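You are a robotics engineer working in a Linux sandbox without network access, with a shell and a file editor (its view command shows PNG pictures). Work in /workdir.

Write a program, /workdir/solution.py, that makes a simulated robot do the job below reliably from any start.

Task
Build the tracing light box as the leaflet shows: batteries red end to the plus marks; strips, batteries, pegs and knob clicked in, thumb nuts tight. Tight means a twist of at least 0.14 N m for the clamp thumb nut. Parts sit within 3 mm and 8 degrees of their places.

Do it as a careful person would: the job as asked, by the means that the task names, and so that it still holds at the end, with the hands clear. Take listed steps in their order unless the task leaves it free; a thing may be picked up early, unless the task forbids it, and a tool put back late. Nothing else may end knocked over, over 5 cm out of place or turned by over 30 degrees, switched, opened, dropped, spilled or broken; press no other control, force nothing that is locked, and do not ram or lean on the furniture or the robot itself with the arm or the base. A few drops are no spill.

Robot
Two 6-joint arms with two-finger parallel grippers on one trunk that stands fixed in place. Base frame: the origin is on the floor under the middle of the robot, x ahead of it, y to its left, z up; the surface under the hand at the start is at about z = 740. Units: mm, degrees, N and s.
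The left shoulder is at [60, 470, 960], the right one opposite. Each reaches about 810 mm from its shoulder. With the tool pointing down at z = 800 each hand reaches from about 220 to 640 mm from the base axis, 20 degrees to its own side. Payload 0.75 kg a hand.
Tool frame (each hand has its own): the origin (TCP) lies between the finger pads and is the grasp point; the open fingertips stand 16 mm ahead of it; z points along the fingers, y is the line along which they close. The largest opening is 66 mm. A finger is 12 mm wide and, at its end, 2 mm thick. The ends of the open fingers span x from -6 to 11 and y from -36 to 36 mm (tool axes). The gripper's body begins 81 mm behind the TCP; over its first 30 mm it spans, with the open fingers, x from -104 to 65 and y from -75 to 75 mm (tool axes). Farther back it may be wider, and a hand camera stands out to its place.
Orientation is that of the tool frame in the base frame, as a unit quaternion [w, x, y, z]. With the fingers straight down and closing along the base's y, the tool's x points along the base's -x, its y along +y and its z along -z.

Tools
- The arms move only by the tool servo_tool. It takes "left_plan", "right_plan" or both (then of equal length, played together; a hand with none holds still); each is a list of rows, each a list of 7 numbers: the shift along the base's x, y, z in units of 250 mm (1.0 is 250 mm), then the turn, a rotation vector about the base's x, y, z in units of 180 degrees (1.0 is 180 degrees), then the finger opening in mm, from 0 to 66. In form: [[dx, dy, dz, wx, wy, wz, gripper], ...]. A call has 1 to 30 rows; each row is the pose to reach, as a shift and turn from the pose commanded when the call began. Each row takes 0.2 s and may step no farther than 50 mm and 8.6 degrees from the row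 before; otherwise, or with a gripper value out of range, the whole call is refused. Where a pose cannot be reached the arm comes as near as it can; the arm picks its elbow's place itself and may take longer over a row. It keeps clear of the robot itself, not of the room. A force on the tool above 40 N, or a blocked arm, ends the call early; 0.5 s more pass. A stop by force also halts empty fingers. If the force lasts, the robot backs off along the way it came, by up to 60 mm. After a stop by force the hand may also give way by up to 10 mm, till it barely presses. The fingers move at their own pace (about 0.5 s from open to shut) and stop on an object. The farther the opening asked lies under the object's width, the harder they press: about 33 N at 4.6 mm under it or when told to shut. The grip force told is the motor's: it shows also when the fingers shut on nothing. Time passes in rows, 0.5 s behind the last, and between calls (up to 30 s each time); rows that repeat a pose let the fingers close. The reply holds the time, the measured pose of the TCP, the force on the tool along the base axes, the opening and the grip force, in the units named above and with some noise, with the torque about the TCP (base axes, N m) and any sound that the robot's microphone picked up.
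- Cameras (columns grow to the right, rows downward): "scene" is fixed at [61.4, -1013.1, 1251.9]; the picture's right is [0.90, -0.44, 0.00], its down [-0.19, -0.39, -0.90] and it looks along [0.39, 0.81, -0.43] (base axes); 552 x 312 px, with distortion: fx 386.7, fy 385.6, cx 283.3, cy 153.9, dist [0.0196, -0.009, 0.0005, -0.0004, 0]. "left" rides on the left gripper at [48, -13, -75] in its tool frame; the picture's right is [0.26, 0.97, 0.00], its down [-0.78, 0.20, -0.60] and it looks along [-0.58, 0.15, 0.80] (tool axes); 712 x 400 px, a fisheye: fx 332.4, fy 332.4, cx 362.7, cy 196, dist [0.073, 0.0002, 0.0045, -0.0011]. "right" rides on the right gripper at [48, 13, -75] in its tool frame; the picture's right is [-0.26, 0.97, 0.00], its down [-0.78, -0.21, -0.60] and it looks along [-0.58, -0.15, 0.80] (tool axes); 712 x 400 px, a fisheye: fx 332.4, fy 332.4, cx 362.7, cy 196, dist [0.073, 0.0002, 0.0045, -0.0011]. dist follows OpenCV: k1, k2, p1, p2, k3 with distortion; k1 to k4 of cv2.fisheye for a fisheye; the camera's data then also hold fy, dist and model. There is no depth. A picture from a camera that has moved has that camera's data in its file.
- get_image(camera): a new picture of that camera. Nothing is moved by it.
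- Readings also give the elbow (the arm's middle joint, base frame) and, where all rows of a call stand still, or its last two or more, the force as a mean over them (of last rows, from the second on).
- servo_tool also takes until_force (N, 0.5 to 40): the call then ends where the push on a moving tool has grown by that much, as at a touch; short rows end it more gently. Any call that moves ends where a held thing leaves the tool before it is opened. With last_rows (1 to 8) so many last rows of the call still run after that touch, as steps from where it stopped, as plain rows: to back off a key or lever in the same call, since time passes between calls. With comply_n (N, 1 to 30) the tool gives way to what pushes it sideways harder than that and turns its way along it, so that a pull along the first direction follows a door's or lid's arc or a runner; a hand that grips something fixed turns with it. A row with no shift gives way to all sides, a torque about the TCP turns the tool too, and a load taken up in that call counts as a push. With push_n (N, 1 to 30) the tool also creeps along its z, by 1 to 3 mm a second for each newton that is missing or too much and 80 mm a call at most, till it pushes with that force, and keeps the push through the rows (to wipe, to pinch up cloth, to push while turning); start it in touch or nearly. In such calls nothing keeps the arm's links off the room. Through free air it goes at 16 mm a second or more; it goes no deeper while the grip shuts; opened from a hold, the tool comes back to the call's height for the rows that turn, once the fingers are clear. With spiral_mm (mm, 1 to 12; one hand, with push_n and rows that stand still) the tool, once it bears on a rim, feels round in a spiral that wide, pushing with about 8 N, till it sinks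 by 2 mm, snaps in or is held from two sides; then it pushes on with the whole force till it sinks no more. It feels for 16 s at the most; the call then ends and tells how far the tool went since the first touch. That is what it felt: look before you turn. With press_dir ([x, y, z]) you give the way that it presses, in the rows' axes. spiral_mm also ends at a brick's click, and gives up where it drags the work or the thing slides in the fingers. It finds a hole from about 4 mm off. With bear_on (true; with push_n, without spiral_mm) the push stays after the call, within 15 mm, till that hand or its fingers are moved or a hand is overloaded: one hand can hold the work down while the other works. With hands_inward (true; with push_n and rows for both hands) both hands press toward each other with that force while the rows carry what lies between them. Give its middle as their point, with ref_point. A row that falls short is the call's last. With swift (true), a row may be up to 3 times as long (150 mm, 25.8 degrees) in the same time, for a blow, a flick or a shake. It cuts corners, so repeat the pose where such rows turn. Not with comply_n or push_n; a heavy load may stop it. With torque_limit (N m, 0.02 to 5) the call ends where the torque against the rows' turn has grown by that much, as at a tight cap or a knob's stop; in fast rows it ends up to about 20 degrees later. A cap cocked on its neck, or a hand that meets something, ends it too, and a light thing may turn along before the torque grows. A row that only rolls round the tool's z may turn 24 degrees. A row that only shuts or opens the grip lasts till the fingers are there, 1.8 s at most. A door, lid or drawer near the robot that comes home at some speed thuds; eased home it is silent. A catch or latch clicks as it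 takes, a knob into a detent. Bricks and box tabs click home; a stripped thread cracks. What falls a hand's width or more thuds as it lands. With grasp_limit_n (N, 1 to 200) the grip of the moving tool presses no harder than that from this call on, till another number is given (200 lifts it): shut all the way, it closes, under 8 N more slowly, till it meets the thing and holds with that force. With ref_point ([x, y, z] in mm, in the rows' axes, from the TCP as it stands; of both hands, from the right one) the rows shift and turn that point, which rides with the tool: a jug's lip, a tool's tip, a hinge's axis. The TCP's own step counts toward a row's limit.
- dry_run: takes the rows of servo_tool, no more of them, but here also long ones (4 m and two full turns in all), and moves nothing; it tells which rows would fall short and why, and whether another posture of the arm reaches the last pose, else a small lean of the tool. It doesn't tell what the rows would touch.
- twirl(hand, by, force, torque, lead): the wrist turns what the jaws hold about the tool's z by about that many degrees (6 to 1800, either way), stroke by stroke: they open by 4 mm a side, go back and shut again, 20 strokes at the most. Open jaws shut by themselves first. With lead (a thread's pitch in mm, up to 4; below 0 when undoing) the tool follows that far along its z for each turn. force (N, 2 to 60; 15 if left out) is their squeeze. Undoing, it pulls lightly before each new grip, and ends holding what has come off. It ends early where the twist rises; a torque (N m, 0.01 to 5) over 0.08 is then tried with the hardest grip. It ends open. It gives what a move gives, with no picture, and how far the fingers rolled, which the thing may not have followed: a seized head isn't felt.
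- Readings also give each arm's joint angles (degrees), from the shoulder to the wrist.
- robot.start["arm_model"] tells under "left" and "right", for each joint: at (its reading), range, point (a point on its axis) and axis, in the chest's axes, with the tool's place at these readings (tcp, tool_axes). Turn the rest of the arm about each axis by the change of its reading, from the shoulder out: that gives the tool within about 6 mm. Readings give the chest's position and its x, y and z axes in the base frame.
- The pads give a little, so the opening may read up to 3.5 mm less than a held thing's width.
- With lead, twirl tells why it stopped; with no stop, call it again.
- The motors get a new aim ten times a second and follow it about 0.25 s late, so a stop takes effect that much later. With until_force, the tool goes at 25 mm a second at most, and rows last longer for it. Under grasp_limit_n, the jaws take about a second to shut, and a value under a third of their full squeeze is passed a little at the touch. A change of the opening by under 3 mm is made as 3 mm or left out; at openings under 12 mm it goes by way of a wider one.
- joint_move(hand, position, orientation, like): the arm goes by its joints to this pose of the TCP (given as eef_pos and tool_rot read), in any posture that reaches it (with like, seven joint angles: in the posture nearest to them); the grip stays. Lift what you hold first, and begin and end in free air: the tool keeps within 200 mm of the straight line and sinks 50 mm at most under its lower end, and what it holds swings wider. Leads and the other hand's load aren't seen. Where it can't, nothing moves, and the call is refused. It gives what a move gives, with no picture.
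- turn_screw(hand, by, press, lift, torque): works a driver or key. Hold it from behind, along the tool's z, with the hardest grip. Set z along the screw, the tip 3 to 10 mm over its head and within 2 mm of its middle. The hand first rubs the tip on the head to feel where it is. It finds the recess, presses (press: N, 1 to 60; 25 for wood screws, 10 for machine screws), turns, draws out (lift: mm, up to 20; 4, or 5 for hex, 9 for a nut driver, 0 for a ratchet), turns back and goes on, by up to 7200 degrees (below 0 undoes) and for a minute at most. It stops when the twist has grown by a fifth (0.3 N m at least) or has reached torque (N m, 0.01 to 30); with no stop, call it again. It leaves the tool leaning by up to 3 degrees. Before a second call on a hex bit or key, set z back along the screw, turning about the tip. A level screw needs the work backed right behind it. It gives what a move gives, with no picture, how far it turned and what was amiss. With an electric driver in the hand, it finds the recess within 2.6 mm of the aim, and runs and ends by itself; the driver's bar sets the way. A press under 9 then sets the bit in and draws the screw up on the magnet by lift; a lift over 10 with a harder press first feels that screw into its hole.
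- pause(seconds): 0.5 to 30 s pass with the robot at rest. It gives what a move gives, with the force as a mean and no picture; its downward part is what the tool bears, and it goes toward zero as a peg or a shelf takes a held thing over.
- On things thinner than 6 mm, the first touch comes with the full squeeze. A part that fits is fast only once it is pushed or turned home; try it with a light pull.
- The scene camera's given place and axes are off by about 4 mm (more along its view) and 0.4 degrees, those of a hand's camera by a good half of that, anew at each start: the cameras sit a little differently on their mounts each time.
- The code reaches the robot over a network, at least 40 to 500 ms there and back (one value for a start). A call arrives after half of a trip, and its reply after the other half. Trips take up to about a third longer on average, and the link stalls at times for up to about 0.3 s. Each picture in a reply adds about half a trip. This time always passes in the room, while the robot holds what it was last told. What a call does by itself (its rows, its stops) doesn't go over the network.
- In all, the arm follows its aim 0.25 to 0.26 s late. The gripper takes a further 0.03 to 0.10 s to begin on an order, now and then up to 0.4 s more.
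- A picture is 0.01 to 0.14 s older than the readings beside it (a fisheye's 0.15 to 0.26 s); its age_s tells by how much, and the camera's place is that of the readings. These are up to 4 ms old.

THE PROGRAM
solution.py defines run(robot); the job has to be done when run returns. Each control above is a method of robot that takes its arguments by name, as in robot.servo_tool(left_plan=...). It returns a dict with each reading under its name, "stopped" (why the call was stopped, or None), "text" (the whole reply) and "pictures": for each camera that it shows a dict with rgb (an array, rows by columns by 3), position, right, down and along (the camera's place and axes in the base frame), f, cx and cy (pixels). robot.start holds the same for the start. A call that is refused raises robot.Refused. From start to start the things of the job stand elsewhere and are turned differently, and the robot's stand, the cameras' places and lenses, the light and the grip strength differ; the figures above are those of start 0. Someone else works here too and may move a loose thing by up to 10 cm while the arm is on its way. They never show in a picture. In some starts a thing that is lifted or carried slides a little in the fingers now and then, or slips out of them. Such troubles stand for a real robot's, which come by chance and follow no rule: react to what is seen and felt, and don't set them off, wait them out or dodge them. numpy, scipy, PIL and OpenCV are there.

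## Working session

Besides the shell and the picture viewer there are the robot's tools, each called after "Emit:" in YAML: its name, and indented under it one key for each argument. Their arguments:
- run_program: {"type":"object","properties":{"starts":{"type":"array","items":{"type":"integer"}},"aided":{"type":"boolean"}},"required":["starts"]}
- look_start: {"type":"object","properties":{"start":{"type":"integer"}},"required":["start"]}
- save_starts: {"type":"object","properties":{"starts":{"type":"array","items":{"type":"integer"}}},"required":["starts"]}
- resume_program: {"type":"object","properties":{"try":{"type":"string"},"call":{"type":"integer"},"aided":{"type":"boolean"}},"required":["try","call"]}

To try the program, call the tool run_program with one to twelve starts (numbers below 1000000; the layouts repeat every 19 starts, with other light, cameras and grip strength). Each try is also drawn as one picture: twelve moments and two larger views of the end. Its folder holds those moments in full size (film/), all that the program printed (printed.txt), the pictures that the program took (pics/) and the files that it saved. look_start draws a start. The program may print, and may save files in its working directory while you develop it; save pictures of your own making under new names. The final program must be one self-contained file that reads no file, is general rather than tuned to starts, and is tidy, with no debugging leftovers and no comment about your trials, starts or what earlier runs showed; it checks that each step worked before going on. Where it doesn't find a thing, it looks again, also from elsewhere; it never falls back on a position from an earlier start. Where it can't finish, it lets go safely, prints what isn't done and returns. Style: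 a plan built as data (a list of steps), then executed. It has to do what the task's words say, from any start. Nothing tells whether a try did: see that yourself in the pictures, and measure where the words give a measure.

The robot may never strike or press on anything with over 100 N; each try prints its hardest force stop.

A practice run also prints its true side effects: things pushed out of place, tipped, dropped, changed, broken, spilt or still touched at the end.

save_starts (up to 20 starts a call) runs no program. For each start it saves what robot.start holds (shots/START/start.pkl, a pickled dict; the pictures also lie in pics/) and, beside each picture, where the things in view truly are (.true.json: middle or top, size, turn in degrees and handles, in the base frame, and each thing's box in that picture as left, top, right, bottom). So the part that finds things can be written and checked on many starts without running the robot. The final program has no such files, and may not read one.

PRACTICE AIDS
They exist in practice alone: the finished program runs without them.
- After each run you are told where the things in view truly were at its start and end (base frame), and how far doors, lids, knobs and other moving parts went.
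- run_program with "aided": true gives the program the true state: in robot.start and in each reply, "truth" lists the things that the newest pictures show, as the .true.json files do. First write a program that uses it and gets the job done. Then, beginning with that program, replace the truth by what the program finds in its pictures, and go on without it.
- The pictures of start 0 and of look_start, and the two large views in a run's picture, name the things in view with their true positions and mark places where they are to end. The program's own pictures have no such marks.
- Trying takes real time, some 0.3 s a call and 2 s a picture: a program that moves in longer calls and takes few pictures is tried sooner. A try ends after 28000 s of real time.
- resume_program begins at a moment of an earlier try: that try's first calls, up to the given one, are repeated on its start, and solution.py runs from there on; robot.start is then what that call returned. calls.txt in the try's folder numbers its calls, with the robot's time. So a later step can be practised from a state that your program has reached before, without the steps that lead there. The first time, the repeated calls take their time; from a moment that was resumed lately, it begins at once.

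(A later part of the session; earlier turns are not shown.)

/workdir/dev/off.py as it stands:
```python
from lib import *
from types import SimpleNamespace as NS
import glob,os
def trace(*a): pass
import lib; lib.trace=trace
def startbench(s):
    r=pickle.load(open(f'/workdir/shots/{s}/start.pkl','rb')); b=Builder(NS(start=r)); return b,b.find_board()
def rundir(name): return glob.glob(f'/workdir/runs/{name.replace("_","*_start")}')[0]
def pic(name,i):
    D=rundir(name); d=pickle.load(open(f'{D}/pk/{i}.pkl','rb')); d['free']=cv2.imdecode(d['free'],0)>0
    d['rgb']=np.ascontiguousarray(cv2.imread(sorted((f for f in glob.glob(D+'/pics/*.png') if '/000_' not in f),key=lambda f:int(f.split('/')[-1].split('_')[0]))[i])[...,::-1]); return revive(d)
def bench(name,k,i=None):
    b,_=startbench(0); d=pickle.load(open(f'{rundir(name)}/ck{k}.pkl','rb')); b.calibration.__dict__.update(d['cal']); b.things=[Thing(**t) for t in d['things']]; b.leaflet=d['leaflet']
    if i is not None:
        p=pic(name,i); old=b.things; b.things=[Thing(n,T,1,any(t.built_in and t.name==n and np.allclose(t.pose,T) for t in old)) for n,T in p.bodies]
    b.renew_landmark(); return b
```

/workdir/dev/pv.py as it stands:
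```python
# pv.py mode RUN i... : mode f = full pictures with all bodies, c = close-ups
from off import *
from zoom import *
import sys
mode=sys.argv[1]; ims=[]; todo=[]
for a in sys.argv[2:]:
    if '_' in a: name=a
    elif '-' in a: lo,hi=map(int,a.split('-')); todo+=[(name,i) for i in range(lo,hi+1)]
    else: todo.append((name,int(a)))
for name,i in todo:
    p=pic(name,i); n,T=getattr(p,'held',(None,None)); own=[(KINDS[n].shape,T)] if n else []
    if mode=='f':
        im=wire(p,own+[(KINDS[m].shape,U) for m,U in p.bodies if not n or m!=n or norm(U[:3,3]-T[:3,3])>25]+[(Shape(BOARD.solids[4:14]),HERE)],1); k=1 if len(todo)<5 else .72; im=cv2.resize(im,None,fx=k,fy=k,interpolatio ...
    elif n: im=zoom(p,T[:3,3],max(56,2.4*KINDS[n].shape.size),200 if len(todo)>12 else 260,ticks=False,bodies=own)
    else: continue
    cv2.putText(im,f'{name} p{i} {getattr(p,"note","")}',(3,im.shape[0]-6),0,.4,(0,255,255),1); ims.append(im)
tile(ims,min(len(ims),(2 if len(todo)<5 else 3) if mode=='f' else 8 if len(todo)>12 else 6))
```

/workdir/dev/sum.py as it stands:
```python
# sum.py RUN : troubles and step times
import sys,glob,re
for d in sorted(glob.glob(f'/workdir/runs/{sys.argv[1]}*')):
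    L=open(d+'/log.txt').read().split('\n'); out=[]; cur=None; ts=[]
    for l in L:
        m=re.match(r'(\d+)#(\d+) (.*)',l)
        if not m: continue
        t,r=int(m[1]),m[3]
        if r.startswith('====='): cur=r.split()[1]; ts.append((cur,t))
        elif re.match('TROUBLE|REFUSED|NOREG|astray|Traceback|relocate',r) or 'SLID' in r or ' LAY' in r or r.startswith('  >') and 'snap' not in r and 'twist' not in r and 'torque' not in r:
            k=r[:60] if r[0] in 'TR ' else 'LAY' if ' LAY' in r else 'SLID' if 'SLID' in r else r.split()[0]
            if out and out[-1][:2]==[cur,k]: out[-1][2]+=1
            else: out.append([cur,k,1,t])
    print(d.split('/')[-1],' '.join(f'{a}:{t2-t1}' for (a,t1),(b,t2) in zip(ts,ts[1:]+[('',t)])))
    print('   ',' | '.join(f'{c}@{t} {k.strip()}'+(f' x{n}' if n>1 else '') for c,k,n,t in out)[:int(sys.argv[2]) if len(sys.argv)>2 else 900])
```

Emit:
run_program:
  starts: [19,23,26,29]

```text
start 19: the program ran to its end; ended at 866 s after 410 calls; force stops 0; side effects: lbox lamp is still touched; picture: runs/022_start19/film.png
truly, at the start (base frame, mm): diffuser panel middle [536.0, 243.0, 762.0], turned -112.0 degrees; peg bar middle [385.0, 165.0, 761.0], turned -90.0 degrees; scale bar middle [325.0, 165.0, 761.0], turned -90.0 degrees; battery middle [654.0, -323.0, 747.0], turned -88.0 degrees; battery middle [606.0, -543.0, 747.0], turned -150.0 degrees; battery middle [448.0, -410.0, 756.0], turned 8.0 degrees; battery middle [369.0, -367.0, 756.0], turned 150.0 degrees; led strip middle [530.0, -285.0, 755.0], turned -90.0 degrees; led strip middle [337.0, -272.0, 755.0], turned -70.0 degrees; led strip middle [511.0, -399.0, 755.0], turned 155.0 degrees; led strip middle [598.0, -438.0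, 755.0], turned -135.0 degrees; led strip middle [376.0, -533.0, 746.0], turned 178.0 degrees; clamp thumb nut middle [286.0, 34.0, 755.0], turned 92.0 degrees; clamp thumb nut middle [545.0, 77.0, 755.0], turned -93.0 degrees; clamp thumb nut middle [399.0, 16.0, 755.0], turned -85.0 degrees; clamp thumb nut middle [398.0, -118.0, 755.0], turned 130.0 degrees
truly, at the end (base frame, mm): diffuser panel middle [513.0, 239.0, 762.0], turned -121.0 degrees; peg bar middle [357.0, 157.0, 761.0], turned -91.0 degrees; scale bar middle [297.0, 158.0, 761.0], turned -91.0 degrees; battery middle [444.0, -196.0, 771.0], turned -89.0 degrees; battery middle [504.0, -195.0, 772.0], turned -88.0 degrees; battery middle [474.0, -196.0, 772.0], turned -88.0 degrees; battery middle [534.0, -194.0, 771.0], turned -89.0 degrees; led strip middle [466.0, -61.0, 771.0], turned -89.0 degrees; led strip middle [302.0, -280.0, 755.0], turned -70.0 degrees; led strip middle [467.0, -90.0, 770.0], turned 92.0 degrees; led strip middle [473.0, -3.0, 799.0], turned 90.0 degrees; led strip middle [496.0, -3.0, 785.0], turned -86.0 degrees; clamp thumb nut middle [256.0, 27.0, 755.0], turned 92.0 degrees; clamp thumb nut middle [515.0, 66.0, 755.0], turned -94.0 degrees; clamp thumb nut middle [368.0, 7.0, 755.0], turned -86.0 degrees; clamp thumb nut middle [365.0, -127.0, 755.0], turned 129.0 degrees
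FAILED 9 click in LED strip 4 a place is out of reach

start 23: the program ran to its end; ended at 2398 s after 1043 calls; force stops 0; side effects: none; picture: runs/022_start23/film.png
truly, at the start (base frame, mm): diffuser panel middle [565.0, 265.0, 765.0], turned -90.0 degrees; peg bar middle [435.0, 265.0, 761.0], turned -90.0 degrees; scale bar middle [375.0, 265.0, 761.0], turned -90.0 degrees; battery middle [621.0, -393.0, 751.0], turned -90.0 degrees; battery middle [696.0, -310.0, 747.0], turned 95.0 degrees; battery middle [565.0, -304.0, 756.0], turned -42.0 degrees; battery middle [353.0, -349.0, 756.0], turned -142.0 degrees; led strip middle [532.0, -182.0, 755.0], turned 101.0 degrees; led strip middle [410.0, -307.0, 755.0], turned -90.0 degrees; led strip middle [514.0, -441.0, 746.0], turned 107.0 degrees; led strip middle [489.0, -296.0, 755.0], turned -172.0 degrees; led strip middle [583.0, -240.0, 755.0], turned -96.0 degrees; clamp thumb nut middle [427.0, 120.0, 755.0], turned -90.0 degrees; clamp thumb nut middle [448.0, 61.0, 755.0], turned -66.0 degrees; clamp thumb nut middle [427.0, 10.0, 755.0], turned -90.0 degrees; clamp thumb nut middle [338.0, -256.0, 755.0], turned 103.0 degrees
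truly, at the end (base frame, mm): diffuser panel middle [546.0, 29.0, 787.0], turned -94.0 degrees; peg bar middle [615.0, 24.0, 786.0], turned -94.0 degrees; scale bar middle [477.0, 34.0, 786.0], turned -94.0 degrees; battery middle [511.0, -104.0, 770.0], turned -94.0 degrees; battery middle [541.0, -106.0, 770.0], turned -93.0 degrees; battery middle [601.0, -110.0, 770.0], turned -94.0 degrees; battery middle [571.0, -108.0, 770.0], turned -94.0 degrees; clamp thumb nut middle [482.0, 111.0, 796.0], turned -8.0 degrees; clamp thumb nut middle [619.0, 103.0, 796.0], turned 8.0 degrees; clamp thumb nut middle [609.0, -53.0, 796.0], turned -60.0 degrees; clamp thumb nut middle [472.0, -44.0, 796.0], turned -165.0 degrees; flat peg middle [612.0, -15.0, 793.0], turned 86.0 degrees; round peg middle [615.0, 24.0, 793.0], turned -35.0 degrees; flat peg middle [618.0, 64.0, 794.0], turned 86.0 degrees; dimmer knob middle [478.0, -102.0, 773.0], turned -57.0 degrees
done

start 26: the program ran to its end; ended at 1268 s after 538 calls; force stops 0; side effects: none; picture: runs/022_start26/film.png
truly, at the start (base frame, mm): diffuser panel middle [508.0, 356.0, 765.0], turned 81.0 degrees; peg bar middle [385.0, 315.0, 761.0], turned -90.0 degrees; scale bar middle [325.0, 315.0, 761.0], turned -90.0 degrees; battery middle [312.0, -341.0, 752.0], turned -95.0 degrees; battery middle [366.0, -89.0, 756.0], turned -41.0 degrees; battery middle [351.0, -310.0, 756.0], turned -109.0 degrees; led strip middle [502.0, -201.0, 755.0], turned -180.0 degrees; led strip middle [308.0, -204.0, 755.0], turned 175.0 degrees; led strip middle [516.0, -349.0, 746.0], turned 92.0 degrees; led strip middle [606.0, -298.0, 755.0], turned 164.0 degrees; led strip middle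 [634.0, -174.0, 746.0], turned 177.0 degrees; clamp thumb nut middle [381.0, 150.0, 755.0], turned -102.0 degrees; clamp thumb nut middle [396.0, 107.0, 755.0], turned 28.0 degrees; clamp thumb nut middle [542.0, 221.0, 755.0], turned 159.0 degrees; clamp thumb nut middle [389.0, 21.0, 755.0], turned -139.0 degrees; flat peg middle [473.0, 208.0, 753.0], turned -117.0 degrees
truly, at the end (base frame, mm): diffuser panel middle [478.0, 358.0, 765.0], turned 79.0 degrees; peg bar middle [354.0, 321.0, 761.0], turned -92.0 degrees; scale bar middle [294.0, 322.0, 761.0], turned -92.0 degrees; battery middle [438.0, -42.0, 770.0], turned -91.0 degrees; battery middle [498.0, -44.0, 770.0], turned -91.0 degrees; battery middle [528.0, -44.0, 770.0], turned -92.0 degrees; battery middle [468.0, -43.0, 770.0], turned -91.0 degrees; led strip middle [468.0, 121.0, 766.0], turned -91.0 degrees; led strip middle [467.0, 92.0, 766.0], turned -91.0 degrees; led strip middle [516.0, -349.0, 746.0], turned 92.0 degrees; led strip middle [469.0, 150.0, 766.0], turned 89.0 degrees; led strip middle [466.0, 63.0, 766.0], turned 89.0 degrees; clamp thumb nut middle [345.0, 156.0, 755.0], turned -103.0 degrees; clamp thumb nut middle [359.0, 112.0, 755.0], turned 27.0 degrees; clamp thumb nut middle [509.0, 223.0, 755.0], turned 158.0 degrees; clamp thumb nut middle [350.0, 27.0, 755.0], turned -141.0 degrees
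FAILED 10 click in LED strip 5 the strip cannot be taken

start 29: the program ran to its end; ended at 2502 s after 976 calls; force stops 0; side effects: none; picture: runs/022_start29/film.png
truly, at the start (base frame, mm): diffuser panel middle [572.0, 273.0, 764.0], turned 91.0 degrees; peg bar middle [385.0, 215.0, 761.0], turned -90.0 degrees; scale bar middle [325.0, 215.0, 761.0], turned -90.0 degrees; battery middle [322.0, -252.0, 756.0], turned -171.0 degrees; battery middle [629.0, -227.0, 747.0], turned -75.0 degrees; battery middle [603.0, -452.0, 747.0], turned -34.0 degrees; battery middle [385.0, -479.0, 747.0], turned 75.0 degrees; led strip middle [362.0, -156.0, 755.0], turned 45.0 degrees; led strip middle [581.0, -312.0, 755.0], turned 68.0 degrees; led strip middle [451.0, -269.0, 755.0], turned 10.0 degrees; led strip middle [323.0, -299.0, 755.0], turned 101.0 degrees; led strip middle [400.0, -395.0, 755.0], turned 117.0 degrees; clamp thumb nut middle [464.0, 150.0, 755.0], turned -165.0 degrees; clamp thumb nut middle [357.0, 45.0, 755.0], turned 127.0 degrees; clamp thumb nut middle [377.0, -40.0, 755.0], turned -90.0 degrees; clamp thumb nut middle [377.0, -95.0, 755.0], turned -90.0 degrees
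truly, at the end (base frame, mm): diffuser panel middle [508.0, -17.0, 787.0], turned 88.0 degrees; peg bar middle [577.0, -19.0, 786.0], turned -91.0 degrees; scale bar middle [439.0, -15.0, 786.0], turned -91.0 degrees; battery middle [509.0, -152.0, 770.0], turned -92.0 degrees; battery middle [479.0, -151.0, 770.0], turned -91.0 degrees; battery middle [539.0, -153.0, 770.0], turned -91.0 degrees; battery middle [569.0, -153.0, 770.0], turned -92.0 degrees; clamp thumb nut middle [441.0, 63.0, 796.0], turned -165.0 degrees; clamp thumb nut middle [579.0, 60.0, 796.0], turned -107.0 degrees; clamp thumb nut middle [575.0, -96.0, 796.0], turned -32.0 degrees; clamp thumb nut middle [438.0, -93.0, 796.0], turned -12.0 degrees; flat peg middle [576.0, -59.0, 793.0], turned 88.0 degrees; round peg middle [577.0, -19.0, 793.0], turned -140.0 degrees; flat peg middle [578.0, 21.0, 792.0], turned 88.0 degrees; dimmer knob middle [446.0, -151.0, 773.0], turned 52.0 degrees
done
```

```bash
cd /workdir; python dev/sum.py 022 1500; ./lg 022_19 6 7 | head -70
```

```text
022_start19 0:41 1:87 2:48 3:40 4:42 5:42 6:36 7:42 8:41 9:447
    9@425 relocate | 9@442 NOREG | 9@457 SLID x2 | 9@482 astray | 9@484 TROUBLE the strip has slid too far in the fingers | 9@550 SLID | 9@550 astray | 9@553 TROUBLE a place is out of reach | 9@614 SLID | 9@614 astray | 9@616 TROUBLE a place is out of reach | 9@730 SLID | 9@748 TROUBLE the strip does not sit in its place | 9@764 TROUBLE the fingers missed the strip | 9@784 > heard: pop | 9@784 NOREG | 9@784 relocate | 9@784 TROUBLE the strip cannot be taken | 9@787 NOREG | 9@787 LAY | 9@863 SLID | 9@863 astray | 9@866 TROUBLE a place is out of reach
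022_start23 0:42 1:101 2:41 3:35 4:53 5:36 6:80 7:105 8:52 9:94 10:42 11:35 12:38 13:31 14:206 15:191 16:174 17:180 18:109 19:137 20:502 21:62 22:46 23:0
    0@9 NOREG | 2@152 relocate | 6@308 LAY | 7@388 LAY x2 | 9@545 LAY | 14@828 TROUBLE a place is out of reach | 18@1536 LAY x2 | 19@1658 relocate x4 | 19@1683 TROUBLE the flat peg is not where it was | 19@1683 LAY | 20@1786 NOREG x2 | 20@1874 LAY | 20@1960 SLID x2 | 20@1989 astray x5 | 20@2116 TROUBLE the flat peg does not go into its place | 20@2117 SLID | 20@2144 LAY x2
022_start26 0:48 1:97 2:49 3:57 4:44 5:47 6:90 7:87 8:97 9:188 10:463
    6@342 LAY | 7@432 LAY | 7@479 relocate | 8@519 LAY | 9@616 LAY | 9@641 SLID | 9@652 LAY | 9@667 SLID | 9@677 LAY x2 | 9@788 SLID | 10@804 LAY x5 | 10@952 SLID | 10@962 LAY | 10@976 SLID | 10@987 LAY x3 | 10@1061 TROUBLE the strip cannot be taken | 10@1072 relocate | 10@1072 LAY | 10@1093 relocate x2 | 10@1107 TROUBLE the strip cannot be taken x3 | 10@1172 relocate | 10@1199 TROUBLE the strip cannot be taken x2 | 10@1267 relocate | 10@1267 TROUBLE the strip cannot be taken
022_start29 0:49 1:165 2:53 3:49 4:46 5:45 6:43 7:49 8:44 9:121 10:55 11:49 12:51 13:79 14:207 15:235 16:190 17:208 18:169 19:79 20:286 21:184 22:39 23:0
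    1@208 NOREG | 9@543 LAY | 9@606 SLID | 9@634 astray | 11@733 NOREG | 12@808 SLID | 13@876 astray | 14@934 TROUBLE a place is out of reach x5 | 18@1738 LAY x2 | 18@1800 relocate x2 | 20@1986 LAY | 20@2003 TROUBLE the fingers missed the flat peg | 20@2018 LAY | 20@2033 TROUBLE the fingers missed the flat peg | 20@2047 LAY | 20@2062 TROUBLE the fingers missed the flat peg | 20@2076 LAY | 20@2092 TROUBLE the fingers missed the flat peg | 20@2106 LAY | 20@2123 TROUBLE the fingers missed the flat peg | 20@2137 LAY | 20@2161 SLID | 20@2172 LAY | 21@2333 NOREG | 21@2339 LAY
300#154 ===== 6 click in LED strip 1
300#154 move strip [25. -225.1 7.2] t0 w1.53 right c1.5 tilt10/10 w12 j25/25 tip[0.4 0. -2.5]
305#156 refit strip [25.3 -224.6 7.7] t4 w1.46 p39 m0.76
309#158 miss [0.3 0.4 -0.7]
316#162 held 0.50 [-0.8 0. 0.9 -0.1 -1. -0.1] p40 m0.62 o 10.9
320#164 feel 0 [0.1 -0.7 5. ] F-1 10.9
322#165 feel 0 [0.6 0.2 0.6] F2 10.9
322#166 held 0.45 [-0.1 0. 0.1 -0. -0. 0.1] p41 m0.64 o 10.9
326#167 push 9 [-0.4 -0.5 1.1] F8 10.9
329#168 > heard: snap
329#168 push 14 [-0. -0. 0.1] F11 10.9
336#174 inspect [0.5 1.5 1.1] w1.32 f0.42 p42 m0.66
336#174 ===== 7 click in LED strip 2
336#174 move strip [93.6 -378. 6.8] t2 w1.45 right c2.7 tilt15/15 w12 j25/25 tip[0.6 0. -2.4]
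342#176 refit strip [94. -378.3 6.2] t0 w1.48 p43 m0.82
346#178 miss [0.4 0.5 0.9]
355#182 held 0.44 [-0.4 0.1 1.7 -0.1 -1.4 -0.1] p44 m0.66 o 10.9
358#184 feel 0 [-0.1 -0. 5.3] F0 10.9
360#185 feel 0 [0.9 0.1 0.9] F-0 10.9
360#186 held 0.40 [0.1 -0.1 -0.1 -0. 0.5 0.3] p45 m0.66 o 10.9
364#187 push 9 [1.1 -0.7 -0.2] F6 10.9
367#188 push 14 [1. -0.6 -0.3] F13 10.9
371#189 > heard: snap
371#189 push 19 [1.1 -0.4 -1.2] F17 10.9
378#195 inspect [0.5 0.4 0.6] w1.25 f0.45 p46 m0.63
```

```bash
cd /workdir; ./lg 022_19 9 | head -36; ./lg 022_26 6 | head -14;  ./lg 022_26 9 | head -30; ./py dev/pv.py c 022_19 51-56 022_26 $(./lg 022_26 6 | grep -o ' p[0-9]*' | tr -d ' p' | head -4) $(./lg 022_26 9 | grep -o ' p[0-9]*' | tr -d ' p' | head -8)
```

```text
419#216 ===== 9 click in LED strip 4
419#216 move strip [-89.9 -465.2 -2.3] t1 w1.37 right c4.6 tilt15/15 w12 j25/25 tip[19.4 0. -2.4]
425#218 refit strip [-89.9 -465.2 -2.3] t1 w-0.20 p51 m0.78
425#218 relocate strip [-106.7 -543.7 -2.5] t2 w0.97 p51 m0.78 True
434#221 refit strip [-107.1 -541.5 -1.8] t4 w1.13 p52 m0.58
434#221 move strip [-107.1 -541.5 -1.8] t4 w1.13 right c4.3 tilt14/15 w12 j25/25 tip[19.4 0. -2.4]
442#224 NOREG p53 0.00
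442#224 refit strip [-106.9 -542.1 -2.1] t1 w1.05 p53 m0.00
446#226 miss [-0.2 -1.1 0.7]
457#231 held 0.37 [-5.6 0.8 -3.3 0.7 1.9 -1.1] SLID p54 m0.60 o 10.9
467#234 feel 1 [-1.2 0. 5.3] F-0 10.9
475#236 feel 2 [-0.5 1.6 5.4] F1 10.9
482#238 feel 3 [0.4 2.3 5.3] F2 10.9
482#239 held 0.46 [-1. -0.1 -6.2 0.2 -9.7 1.2] SLID p55 m0.56 o 10.9
482#239 astray [1.8 20.3 10.2]
484#241 held 0.41 [-0.3 -0.1 0.2 0.2 -0.2 -0.6] p56 m0.58 o 10.9
484#241 TROUBLE the strip has slid too far in the fingers
486#243 held 0.40 [-1.1 0.1 1.2 -0.1 -0.7 0. ] p57 m0.62 o 10.9
505#252 refit strip [36.3 -386.7 12.8] t14 w1.33 p58 m0.66
505#252 move strip [36.3 -386.7 12.8] t14 w1.33 right c4.0 tilt16/25 w12 j25/19 tip[-1.1 0. -2.3]
508#254 refit strip [35. -387. 8.7] t3 w1.19 p59 m0.79
508#254 move strip [35. -387. 8.7] t3 w1.19 right c3.9 tilt12/15 w12 j25/25 tip[-19.4 0. -2.4]
510#256 refit strip [33.2 -389.3 11.3] t6 w1.16 p60 m0.71
514#258 miss [0.8 0.3 0.7]
523#262 held 0.32 [0.1 0.6 -0.9 0.1 -3.1 -0.3] p61 m0.60 o 10.9
528#264 feel 0 [-1.2 2.8 5.5] F0 10.9
535#266 feel 1 [-1. 2.4 5.1] F3 10.9
543#268 feel 2 [0.3 2.8 5.3] F2 10.9
550#270 feel 3 [-0.3 3.2 5.3] F4 10.9
550#271 held 0.34 [-0.6 0.1 -5.3 -0. -10.3 1.2] SLID p62 m0.52 o 10.9
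550#271 astray [2.7 19.8 10.8]
553#273 held 0.33 [-0.2 0. 0.2 -0. -0.1 0. ] p63 m0.54 o 10.9
553#273 TROUBLE a place is out of reach
555#275 held 0.30 [-0.2 -0. 0.3 0. 0. -0.9] p64 m0.61 o 10.9
571#284 refit strip [68.1 -250. 14.4] t10 w1.14 p65 m0.68
571#284 move strip [68.1 -250. 14.4] t10 w1.14 right c4.6 tilt13/20 w12 j25/19 tip[0.9 0. -2.3]
342#153 ===== 6 click in LED strip 1
342#153 move strip [-196.9 -293.7 7. ] t1 w1.53 right c2.7 tilt4/5 w12 j25/25 tip[0.3 0. -4. ] LAY[-160. -153.] lean0
346#155 refit strip [-196. -294.1 7.6] t6 w1.57 p39 m0.73
353#158 miss [-0.2 -0.5 -0.5]
360#162 held 0.61 [0.6 0.2 -1. -0.4 0.7 0.3] p40 m0.60 o 10.9
370#168 refit strip [-159.7 -152. 7.3] t5 w1.51 p41 m0.63
370#168 move strip [-159.7 -152. 7.3] t5 w1.51 left c1.4 tilt12/10 w12 j25/25 tip[0.4 0. -2.5]
383#171 refit strip [-159.6 -151.7 7.6] t9 w1.56 p42 m0.61
390#174 miss [-0.4 0.3 0.7]
399#178 held 0.49 [-1.4 -0.2 -1. -0.1 -0.7 0.1] p43 m0.67 o 10.9
410#181 feel 1 [-0.2 -0.2 4.9] F-2 10.9
412#182 feel 1 [0.1 -0.2 1.5] F2 10.9
412#183 held 0.49 [-0. 0.1 0. 0. 0.7 0.2] p44 m0.68 o 10.9
416#184 push 9 [-0.3 0.2 1.1] F9 10.9
616#268 ===== 9 click in LED strip 4
616#268 move strip [125.4 -389.8 -3.5] t89 w1.12 right c34.0 tilt5/5 w13 j26/26 tip[-0.2 2.5 0. ] LAY[-160. -153.] lean0
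628#271 refit strip [125.9 -388.8 -4.5] t86 w1.35 p61 m0.58
633#273 miss [1. 0.3 0.7]
641#277 held 0.69 [-0.3 -0.6 -0.7 2.2 0.3 -0.3] SLID p62 m0.75 o 11.7
652#283 refit strip [-161.8 -154. 5.3] t89 w1.52 p63 m0.67
652#283 move strip [-161.8 -154. 5.3] t89 w1.52 right c33.5 tilt2/0 w13 j26/26 tip[0. 2.5 0. ] LAY[-160. -153.] lean0
655#285 refit strip [-161.4 -153.7 4.5] t88 w1.46 p64 m0.71
661#288 miss [-0.6 0.3 -0. ]
667#292 held 0.73 [-1.2 -0.8 2. 1.6 -2.2 -0.4] SLID p65 m0.77 o 11.9
677#298 refit strip [-161.5 -153.5 5.2] t88 w1.53 p66 m0.72
677#298 move strip [-161.5 -153.5 5.2] t88 w1.53 right c9.9 tilt2/52 w13 j26/26 tip[-25. -1. 0.] LAY[-160. -153.] lean38
681#300 refit strip [-161.2 -153.1 4.7] t89 w1.46 p67 m0.68
686#302 miss [-1. -0.1 -0.3]
701#307 held 0.29 [-0.9 -0.4 -0.7 -0. -1.5 -0.4] p68 m0.65 o 11.7
714#314 refit strip [-156.2 -157.5 6.1] t5 w1.54 p69 m0.66
714#314 move strip [-156.2 -157.5 6.1] t5 w1.54 right c2.6 tilt5/0 w12 j25/25 tip[0. 0. -2.5] LAY[-160. -153.] lean0
724#317 refit strip [-155.1 -157.4 7.2] t1 w1.62 p70 m0.67
729#319 miss [-1. 0.2 1.3]
737#323 held 0.65 [0.7 0.2 -0.3 0.2 0.6 0.4] p71 m0.61 o 10.9
748#329 refit strip [-158.4 -152.5 7.2] t5 w1.52 p72 m0.64
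748#329 move strip [-158.4 -152.5 7.2] t5 w1.52 left c1.5 tilt12/10 w12 j25/25 tip[0.4 0. -2.5]
761#332 refit strip [-159.3 -152. 7.9] t2 w1.54 p73 m0.61
766#334 miss [1.3 -0.3 1. ]
775#338 held 0.45 [-1.3 -0.1 0.3 -0.1 -0.3 -0.2] p74 m0.72 o 10.9
780#340 feel 0 [-0.3 -0.2 5.8] F2 10.9
788#342 feel 1 [0.2 -0.3 1.7] F3 10.9
788#343 held 0.55 [-0. 0.4 -0.1 -3.4 -0.5 0.6] SLID p75 m0.70 o 10.9
792#344 push 9 [-0.1 0.4 1.5] F9 10.9
796#345 > heard: snap
```

View /workdir/v/a.png

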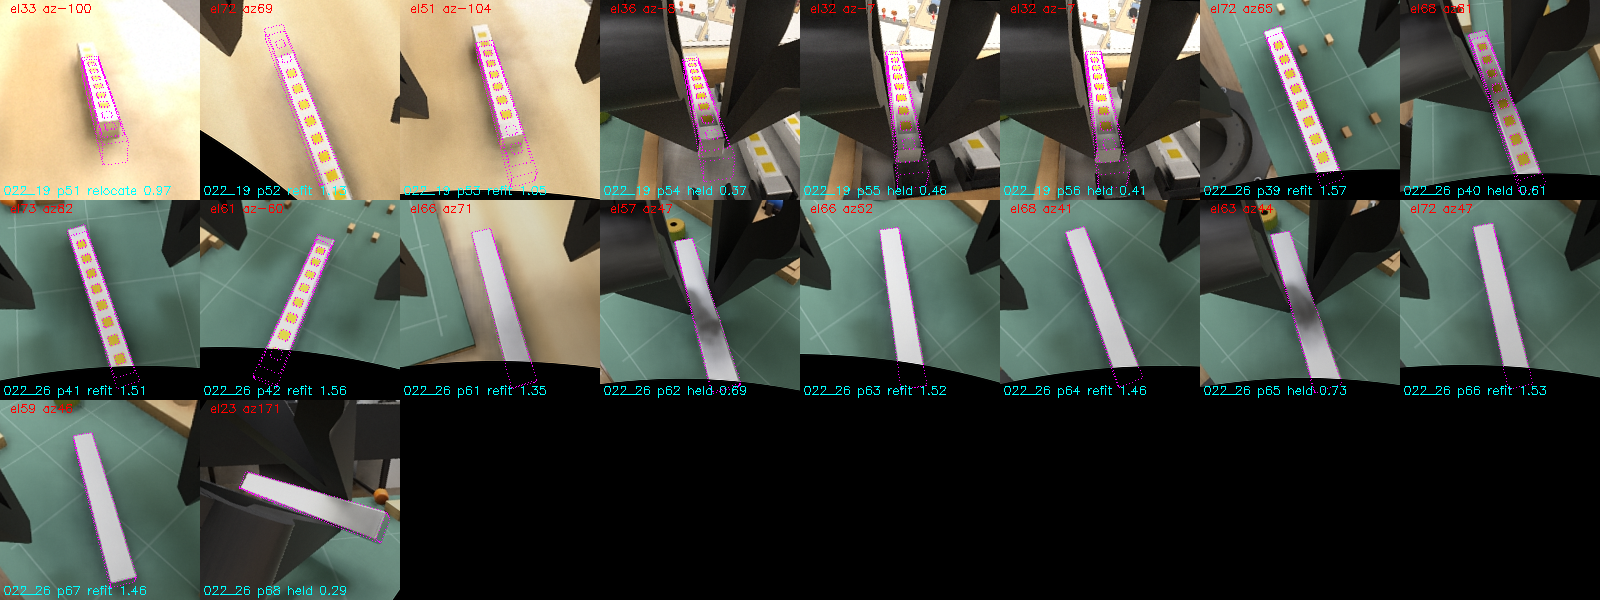

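```bash
cd /workdir; wc -l src/*.py; cat src/a_base.py src/d_see.py
```

```text
    88 src/a_base.py
   136 src/b_shape.py
   113 src/c_arm.py
   189 src/d_see.py
   133 src/e_things.py
   119 src/f_rig.py
   179 src/g_arm.py
   260 src/i_find.py
   297 src/j_plan.py
   180 src/k_world.py
   225 src/l_hands.py
   134 src/m_seat.py
   173 src/n_nuts.py
    66 src/p_plan.py
  2292 total
import itertools
from dataclasses import dataclass, field
from functools import cache

import cv2
import numpy as np
from scipy import ndimage
from scipy.spatial import ConvexHull
from scipy.spatial.transform import Rotation

# ----------------------------------------------------------------------------------------------
# Rigid motions (4 x 4 matrices; mm and degrees)
# ----------------------------------------------------------------------------------------------

X, Y, Z = np.eye(3)


class Trouble(Exception):
    """A step did not work out."""


def norm(v):
    return float(np.linalg.norm(v))


def unit(v):
    v = np.asarray(v, float)
    return v / np.maximum(np.linalg.norm(v, axis=-1, keepdims=True), 1e-12)


def rot(axis, degrees):
    return turn_matrix(unit(axis) * degrees)


def turn_matrix(vector):
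    return cv2.Rodrigues(np.radians(np.asarray(vector, float)))[0]


def turn_vector(matrix):
    return np.degrees(Rotation.from_matrix(matrix[:3, :3]).as_rotvec())


def pose(place=(0, 0, 0), axes=np.eye(3)):
    T = np.eye(4)
    T[:3, :3], T[:3, 3] = axes, place
    return T


def inv(T):
    return pose(-T[:3, :3].T @ T[:3, 3], T[:3, :3].T)


def apply(T, points):
    return np.asarray(points, float) @ T[:3, :3].T + T[:3, 3]


def moved(T, step):
    """T shifted by step[:3] and turned about its own origin by step[3:], in the outer axes."""
    return pose(T[:3, 3] + step[:3], turn_matrix(step[3:]) @ T[:3, :3])


def shifted(T, shift):
    return pose(shift) @ T


def swung(T, centre, degrees):
    """T turned about the vertical through a point."""
    return pose(centre, rot(Z, degrees)) @ pose(-centre) @ T


def gap(A, B):
    """The step that takes A to B."""
    return np.r_[B[:3, 3] - A[:3, 3], turn_vector(B[:3, :3] @ A[:3, :3].T)]


def angle(a, b):
    return float(np.degrees(np.arccos(np.clip(unit(a) @ unit(b), -1, 1))))


def heading(v):
    return float(np.degrees(np.arctan2(v[1], v[0])))


def frame(z, x):
    """Axes with the given z, and with x as near to the given one as can be."""
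    z = unit(z)
    y = unit(np.cross(z, x))
    return np.column_stack([np.cross(y, z), y, z])
# ----------------------------------------------------------------------------------------------
# Pictures, and fitting shapes to the edges in them
# ----------------------------------------------------------------------------------------------

class Picture:
    """One fisheye picture. self.pose is the camera's pose as best known."""

    def __init__(self, data):
        self.rgb = np.asarray(data["rgb"])
        self.image = cv2.GaussianBlur(self.rgb.astype(np.float32), (0, 0), 0.7)
        self.focal = np.array([data["f"], data.get("fy", data["f"])], float)
        self.centre = np.array([data["cx"], data["cy"]], float)
        self.lens = np.array(data["dist"], float)
        u, _, v = np.linalg.svd(np.column_stack([data["right"], data["down"], data["along"]]))
        self.told = pose(data["position"], u @ v)
        self.pose = self.told
        self.free = np.ones(self.rgb.shape[:2], bool)
        self.paints = None

    def _bend(self, theta):
        t, k = theta * theta, self.lens
        return 1 + t * (k[0] + t * (k[1] + t * (k[2] + t * k[3])))

    def pixel(self, q):
        """Pixels of points given in the camera's frame."""
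        r = np.hypot(q[..., 0], q[..., 1]) + 1e-12
        theta = np.minimum(np.arctan2(r, q[..., 2]), 1.7)
        return q[..., :2] * (theta * self._bend(theta) / r)[..., None] * self.focal + self.centre

    def project(self, points):
        return self.pixel((np.asarray(points, float) - self.pose[:3, 3]) @ self.pose[:3, :3])

    def rays(self, pixels):
        m = (np.asarray(pixels, float) - self.centre) / self.focal
        theta = r = np.linalg.norm(m, axis=-1) + 1e-12
        for _ in range(6):
            theta = r / self._bend(theta)
        return np.concatenate([m * (np.sin(theta) / r)[..., None], np.cos(theta)[..., None]], -1) @ self.pose[:3, :3].T

    def on_level(self, pixels, height):
        rays = self.rays(pixels)
        return self.pose[:3, 3] + rays * ((height - self.pose[2, 3]) / np.minimum(rays[..., 2], -1e-3))[..., None]

    def shows(self, pixels, border=2):
        """Whether the pixels lie in the picture and not on the hand's own fingers."""
        rows, columns = self.free.shape
        u, v = np.round(pixels[..., 0]).astype(int), np.round(pixels[..., 1]).astype(int)
        inside = (u >= border) & (u < columns - border) & (v >= border) & (v < rows - border)
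        return inside & self.free[np.clip(v, 0, rows - 1), np.clip(u, 0, columns - 1)]

    def colours(self, pixels):
        pixels = np.asarray(pixels, np.float32)
        if not pixels.size:
            return np.zeros(pixels.shape[:-1] + (3,))
        grid = pixels.reshape(len(pixels), -1, 2)
        found = cv2.remap(self.image, grid[..., 0], grid[..., 1], cv2.INTER_CUBIC, borderMode=cv2.BORDER_REPLICATE)
        return found.reshape(pixels.shape[:-1] + (3,))


class Edges:
    """Points on the visible edges of one body of a scene, and the edges found near each in a picture."""

    PEAKS = 4

    def __init__(self, picture, bodies, index, reach, lines=None, spacing=4):
        self.picture = picture
        shape, T = bodies[index]
        scene, eye = Scene(bodies), picture.pose[:3, 3]
        solid, scaled, tangent = shape.edges(apply(inv(T), eye))
        local = shape.points(solid, scaled)
        if lines is not None:
            local, tangent = np.vstack([local, lines[0]]), np.vstack([tangent, lines[1]])
            solid, scaled = np.r_[solid, np.full(len(lines[0]), -1)], np.vstack([scaled, lines[0]])
        points = apply(T, local)
        pixels = picture.project(points)
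        keep = np.flatnonzero(picture.shows(pixels))
        run = picture.project(points[keep] + 0.2 * tangent[keep] @ T[:3, :3].T) - pixels[keep]
        normal = unit(run)[:, ::-1] * (1, -1)
        cell = np.c_[pixels[keep] // spacing, solid[keep], np.round(normal * 1.5)].astype(np.int64)
        first = np.unique(cell @ (1, 1000, 10 ** 6, 10 ** 10, 10 ** 11), return_index=True)[1]
        keep, normal = keep[first], normal[first]
        points, pixels, solid = points[keep], pixels[keep], solid[keep]
        line = solid < 0
        distance = np.linalg.norm(points - eye, axis=1)
        sides = []
        for side in (-1, 1):
            depth, hit, facing = scene.cast(eye, picture.rays(pixels + side * normal * np.where(line, 3, 1.3)[:, None]))
            sides.append((depth, hit, *scene.looks(hit, facing)))
        (_, hit0, paint0, colour0), (_, hit1, paint1, colour1) = sides
        own = solid + scene.first[index]
        hidden = scene.cast(eye, unit(points - eye))[0] < distance - 0.6
        change = colour1 - colour0
        strong = np.linalg.norm(change, axis=1) > 28
        shiny = (paint0 == PAINT["steel"]) | (paint1 == PAINT["steel"])
        step_edge = ((hit0 == own) | (hit1 == own)) & strong & ~shiny
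        good = ~hidden & np.where(line, (paint0 == PAINT["mat"]) & (paint1 == PAINT["mat"]), step_edge)
        self.local, self.solid, self.scaled = local[keep][good], solid[good], scaled[keep][good]
        self.pixels, self.normal, self.line = pixels[good], normal[good], line[good]
        self.crease = (paint0 == paint1)[good] & ~self.line
        self._search(colour0[good], colour1[good], reach)

    def _search(self, before, after, reach):
        steps = np.arange(-reach - 3, reach + 3.01, 0.5)
        pixels = self.pixels[:, None] + steps[:, None] * self.normal[:, None]
        seen = self.picture.colours(pixels)
        change = seen[:, 7:-3] - seen[:, 3:-7]
        size = np.linalg.norm(change, axis=2)
        level = seen[:, 5:-5].mean(2) + 25
        along = np.einsum("nsc,nc->ns", change, unit(after - before))
        hue = [np.linalg.norm(chroma(found) - chroma(wanted)[:, None], axis=2)
               for found, wanted in ((seen[:, :-10], before), (seen[:, 10:], after))]
        tinted = np.linalg.norm(chroma(after) - chroma(before), axis=1) > 0.15
        turned = tinted[:, None] & (np.einsum("nsc,nc->ns", chroma(seen[:, 10:]) - chroma(seen[:, :-10]),
                                              unit(chroma(after) - chroma(before))) > 0.08)
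        response = np.where(turned | self.crease[:, None], size, np.maximum(along, 0))
        quality = np.minimum(response / level / 0.22, 1) * np.exp(-(hue[0] ** 2 + hue[1] ** 2) / 0.1)
        quality[self.crease] *= 0.6
        grey = seen.mean(2)
        ridge = grey[:, 5:-5] - (grey[:, :-10] + grey[:, 10:]) / 2
        lopsided = np.abs(grey[:, :-10] - grey[:, 10:])
        response[self.line] = ridge[self.line]
        quality[self.line] = (np.clip((ridge - 0.5 * lopsided) / level / 0.035, 0, 1)
                              * np.exp(-(hue[0] ** 2 + hue[1] ** 2) / 0.05))[self.line]
        quality *= self.picture.shows(pixels[:, 5:-5])
        left, middle, right = response[:, :-2], response[:, 1:-1], response[:, 2:]
        wide = ndimage.maximum_filter1d(response, 7, axis=1)[:, 1:-1]
        score = np.where(middle >= wide, quality[:, 1:-1], 0)
        offset = steps[6:-6] + 0.25 * np.clip((left - right) / np.minimum(left - 2 * middle + right, -1e-6), -1, 1)
        best = np.argsort(-score, axis=1)[:, :self.PEAKS]
        self.offset, self.quality = np.take_along_axis(offset, best, 1), np.take_along_axis(score, best, 1)

    def across(self, T):
        """How far across the edge each point moves when the body has the pose T."""
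        return ((self.picture.project(apply(T, self.local)) - self.pixels) * self.normal).sum(1)

    def slopes(self, T):
        here = self.across(T)
        return np.column_stack([(self.across(moved(T, 0.01 * e)) - here) / 0.01 for e in np.eye(6)])


def chroma(rgb):
    return (rgb + 12) / (rgb + 12).sum(-1, keepdims=True) * np.sqrt(3)


def settle(slopes, offset, quality, stiffness, pull, starts, scales):
    """From each start, the step that best lays the points on found edges; the best of them, with its information."""
    x = starts
    for scale in scales:
        miss = offset - (x @ slopes.T)[..., None]
        like = quality * np.exp(-0.5 * (miss / scale) ** 2)
        share = like / (like.sum(2, keepdims=True) + 0.15)
        weight = share.sum(2) / (scale ** 2 * 3)
        aim = (share * offset).sum(2) / (scale ** 2 * 3)
        information = (slopes.T * weight[:, None]) @ slopes
        x = np.linalg.solve(information + stiffness, (aim @ slopes + stiffness @ pull)[..., None])[..., 0]
    miss = offset - (x @ slopes.T)[..., None]
    like = (quality * np.exp(-0.5 * (miss / max(scales[-1], 0.9)) ** 2)).max(2)
    best = np.argmax(like.sum(1) - 0.5 * np.einsum("ki,ij,kj->k", x - pull, stiffness, x - pull))
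    return x[best], information[best], like[best]


@dataclass
class Fit:
    pose: np.ndarray
    match: float
    count: int
    information: np.ndarray
    edges: list = field(default_factory=list)


def fit_body(views, shape, guess, spread, reaches=(10, 4), lines=None, tries=24):
    """Fits a shape to views, each a picture with the other bodies in it. spread: the guess's 6 x 6 covariance."""
    stiffness, T = np.linalg.inv(spread), guess
    chance = np.random.default_rng(0)
    fit = Fit(guess, 0.0, 0, np.zeros((6, 6)))
    for n, reach in enumerate(reaches):
        found = [Edges(picture, [(shape, T)] + others, 0, reach, lines, 4 if reach < 12 else 7)
                 for picture, others in views]
        if sum(len(e.local) for e in found) < 8:
            return Fit(guess, 0.0, 0, np.zeros((6, 6)))
        starts = np.zeros((1, 6))
        if n == 0:
            starts = np.vstack([starts, chance.multivariate_normal(np.zeros(6), spread, tries)])
        scales = np.r_[np.geomspace(max(reach / 3, 1.2), 1.0, 6), 0.7, 0.6]
        step, information, like = settle(np.vstack([e.slopes(T) for e in found]), np.vstack([e.offset for e in found]),
                                         np.vstack([e.quality for e in found]), stiffness, gap(T, guess), starts, scales)
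        T = moved(T, step)
        fit = Fit(T, float(like.mean()), len(like), information, found)
    return fit
```

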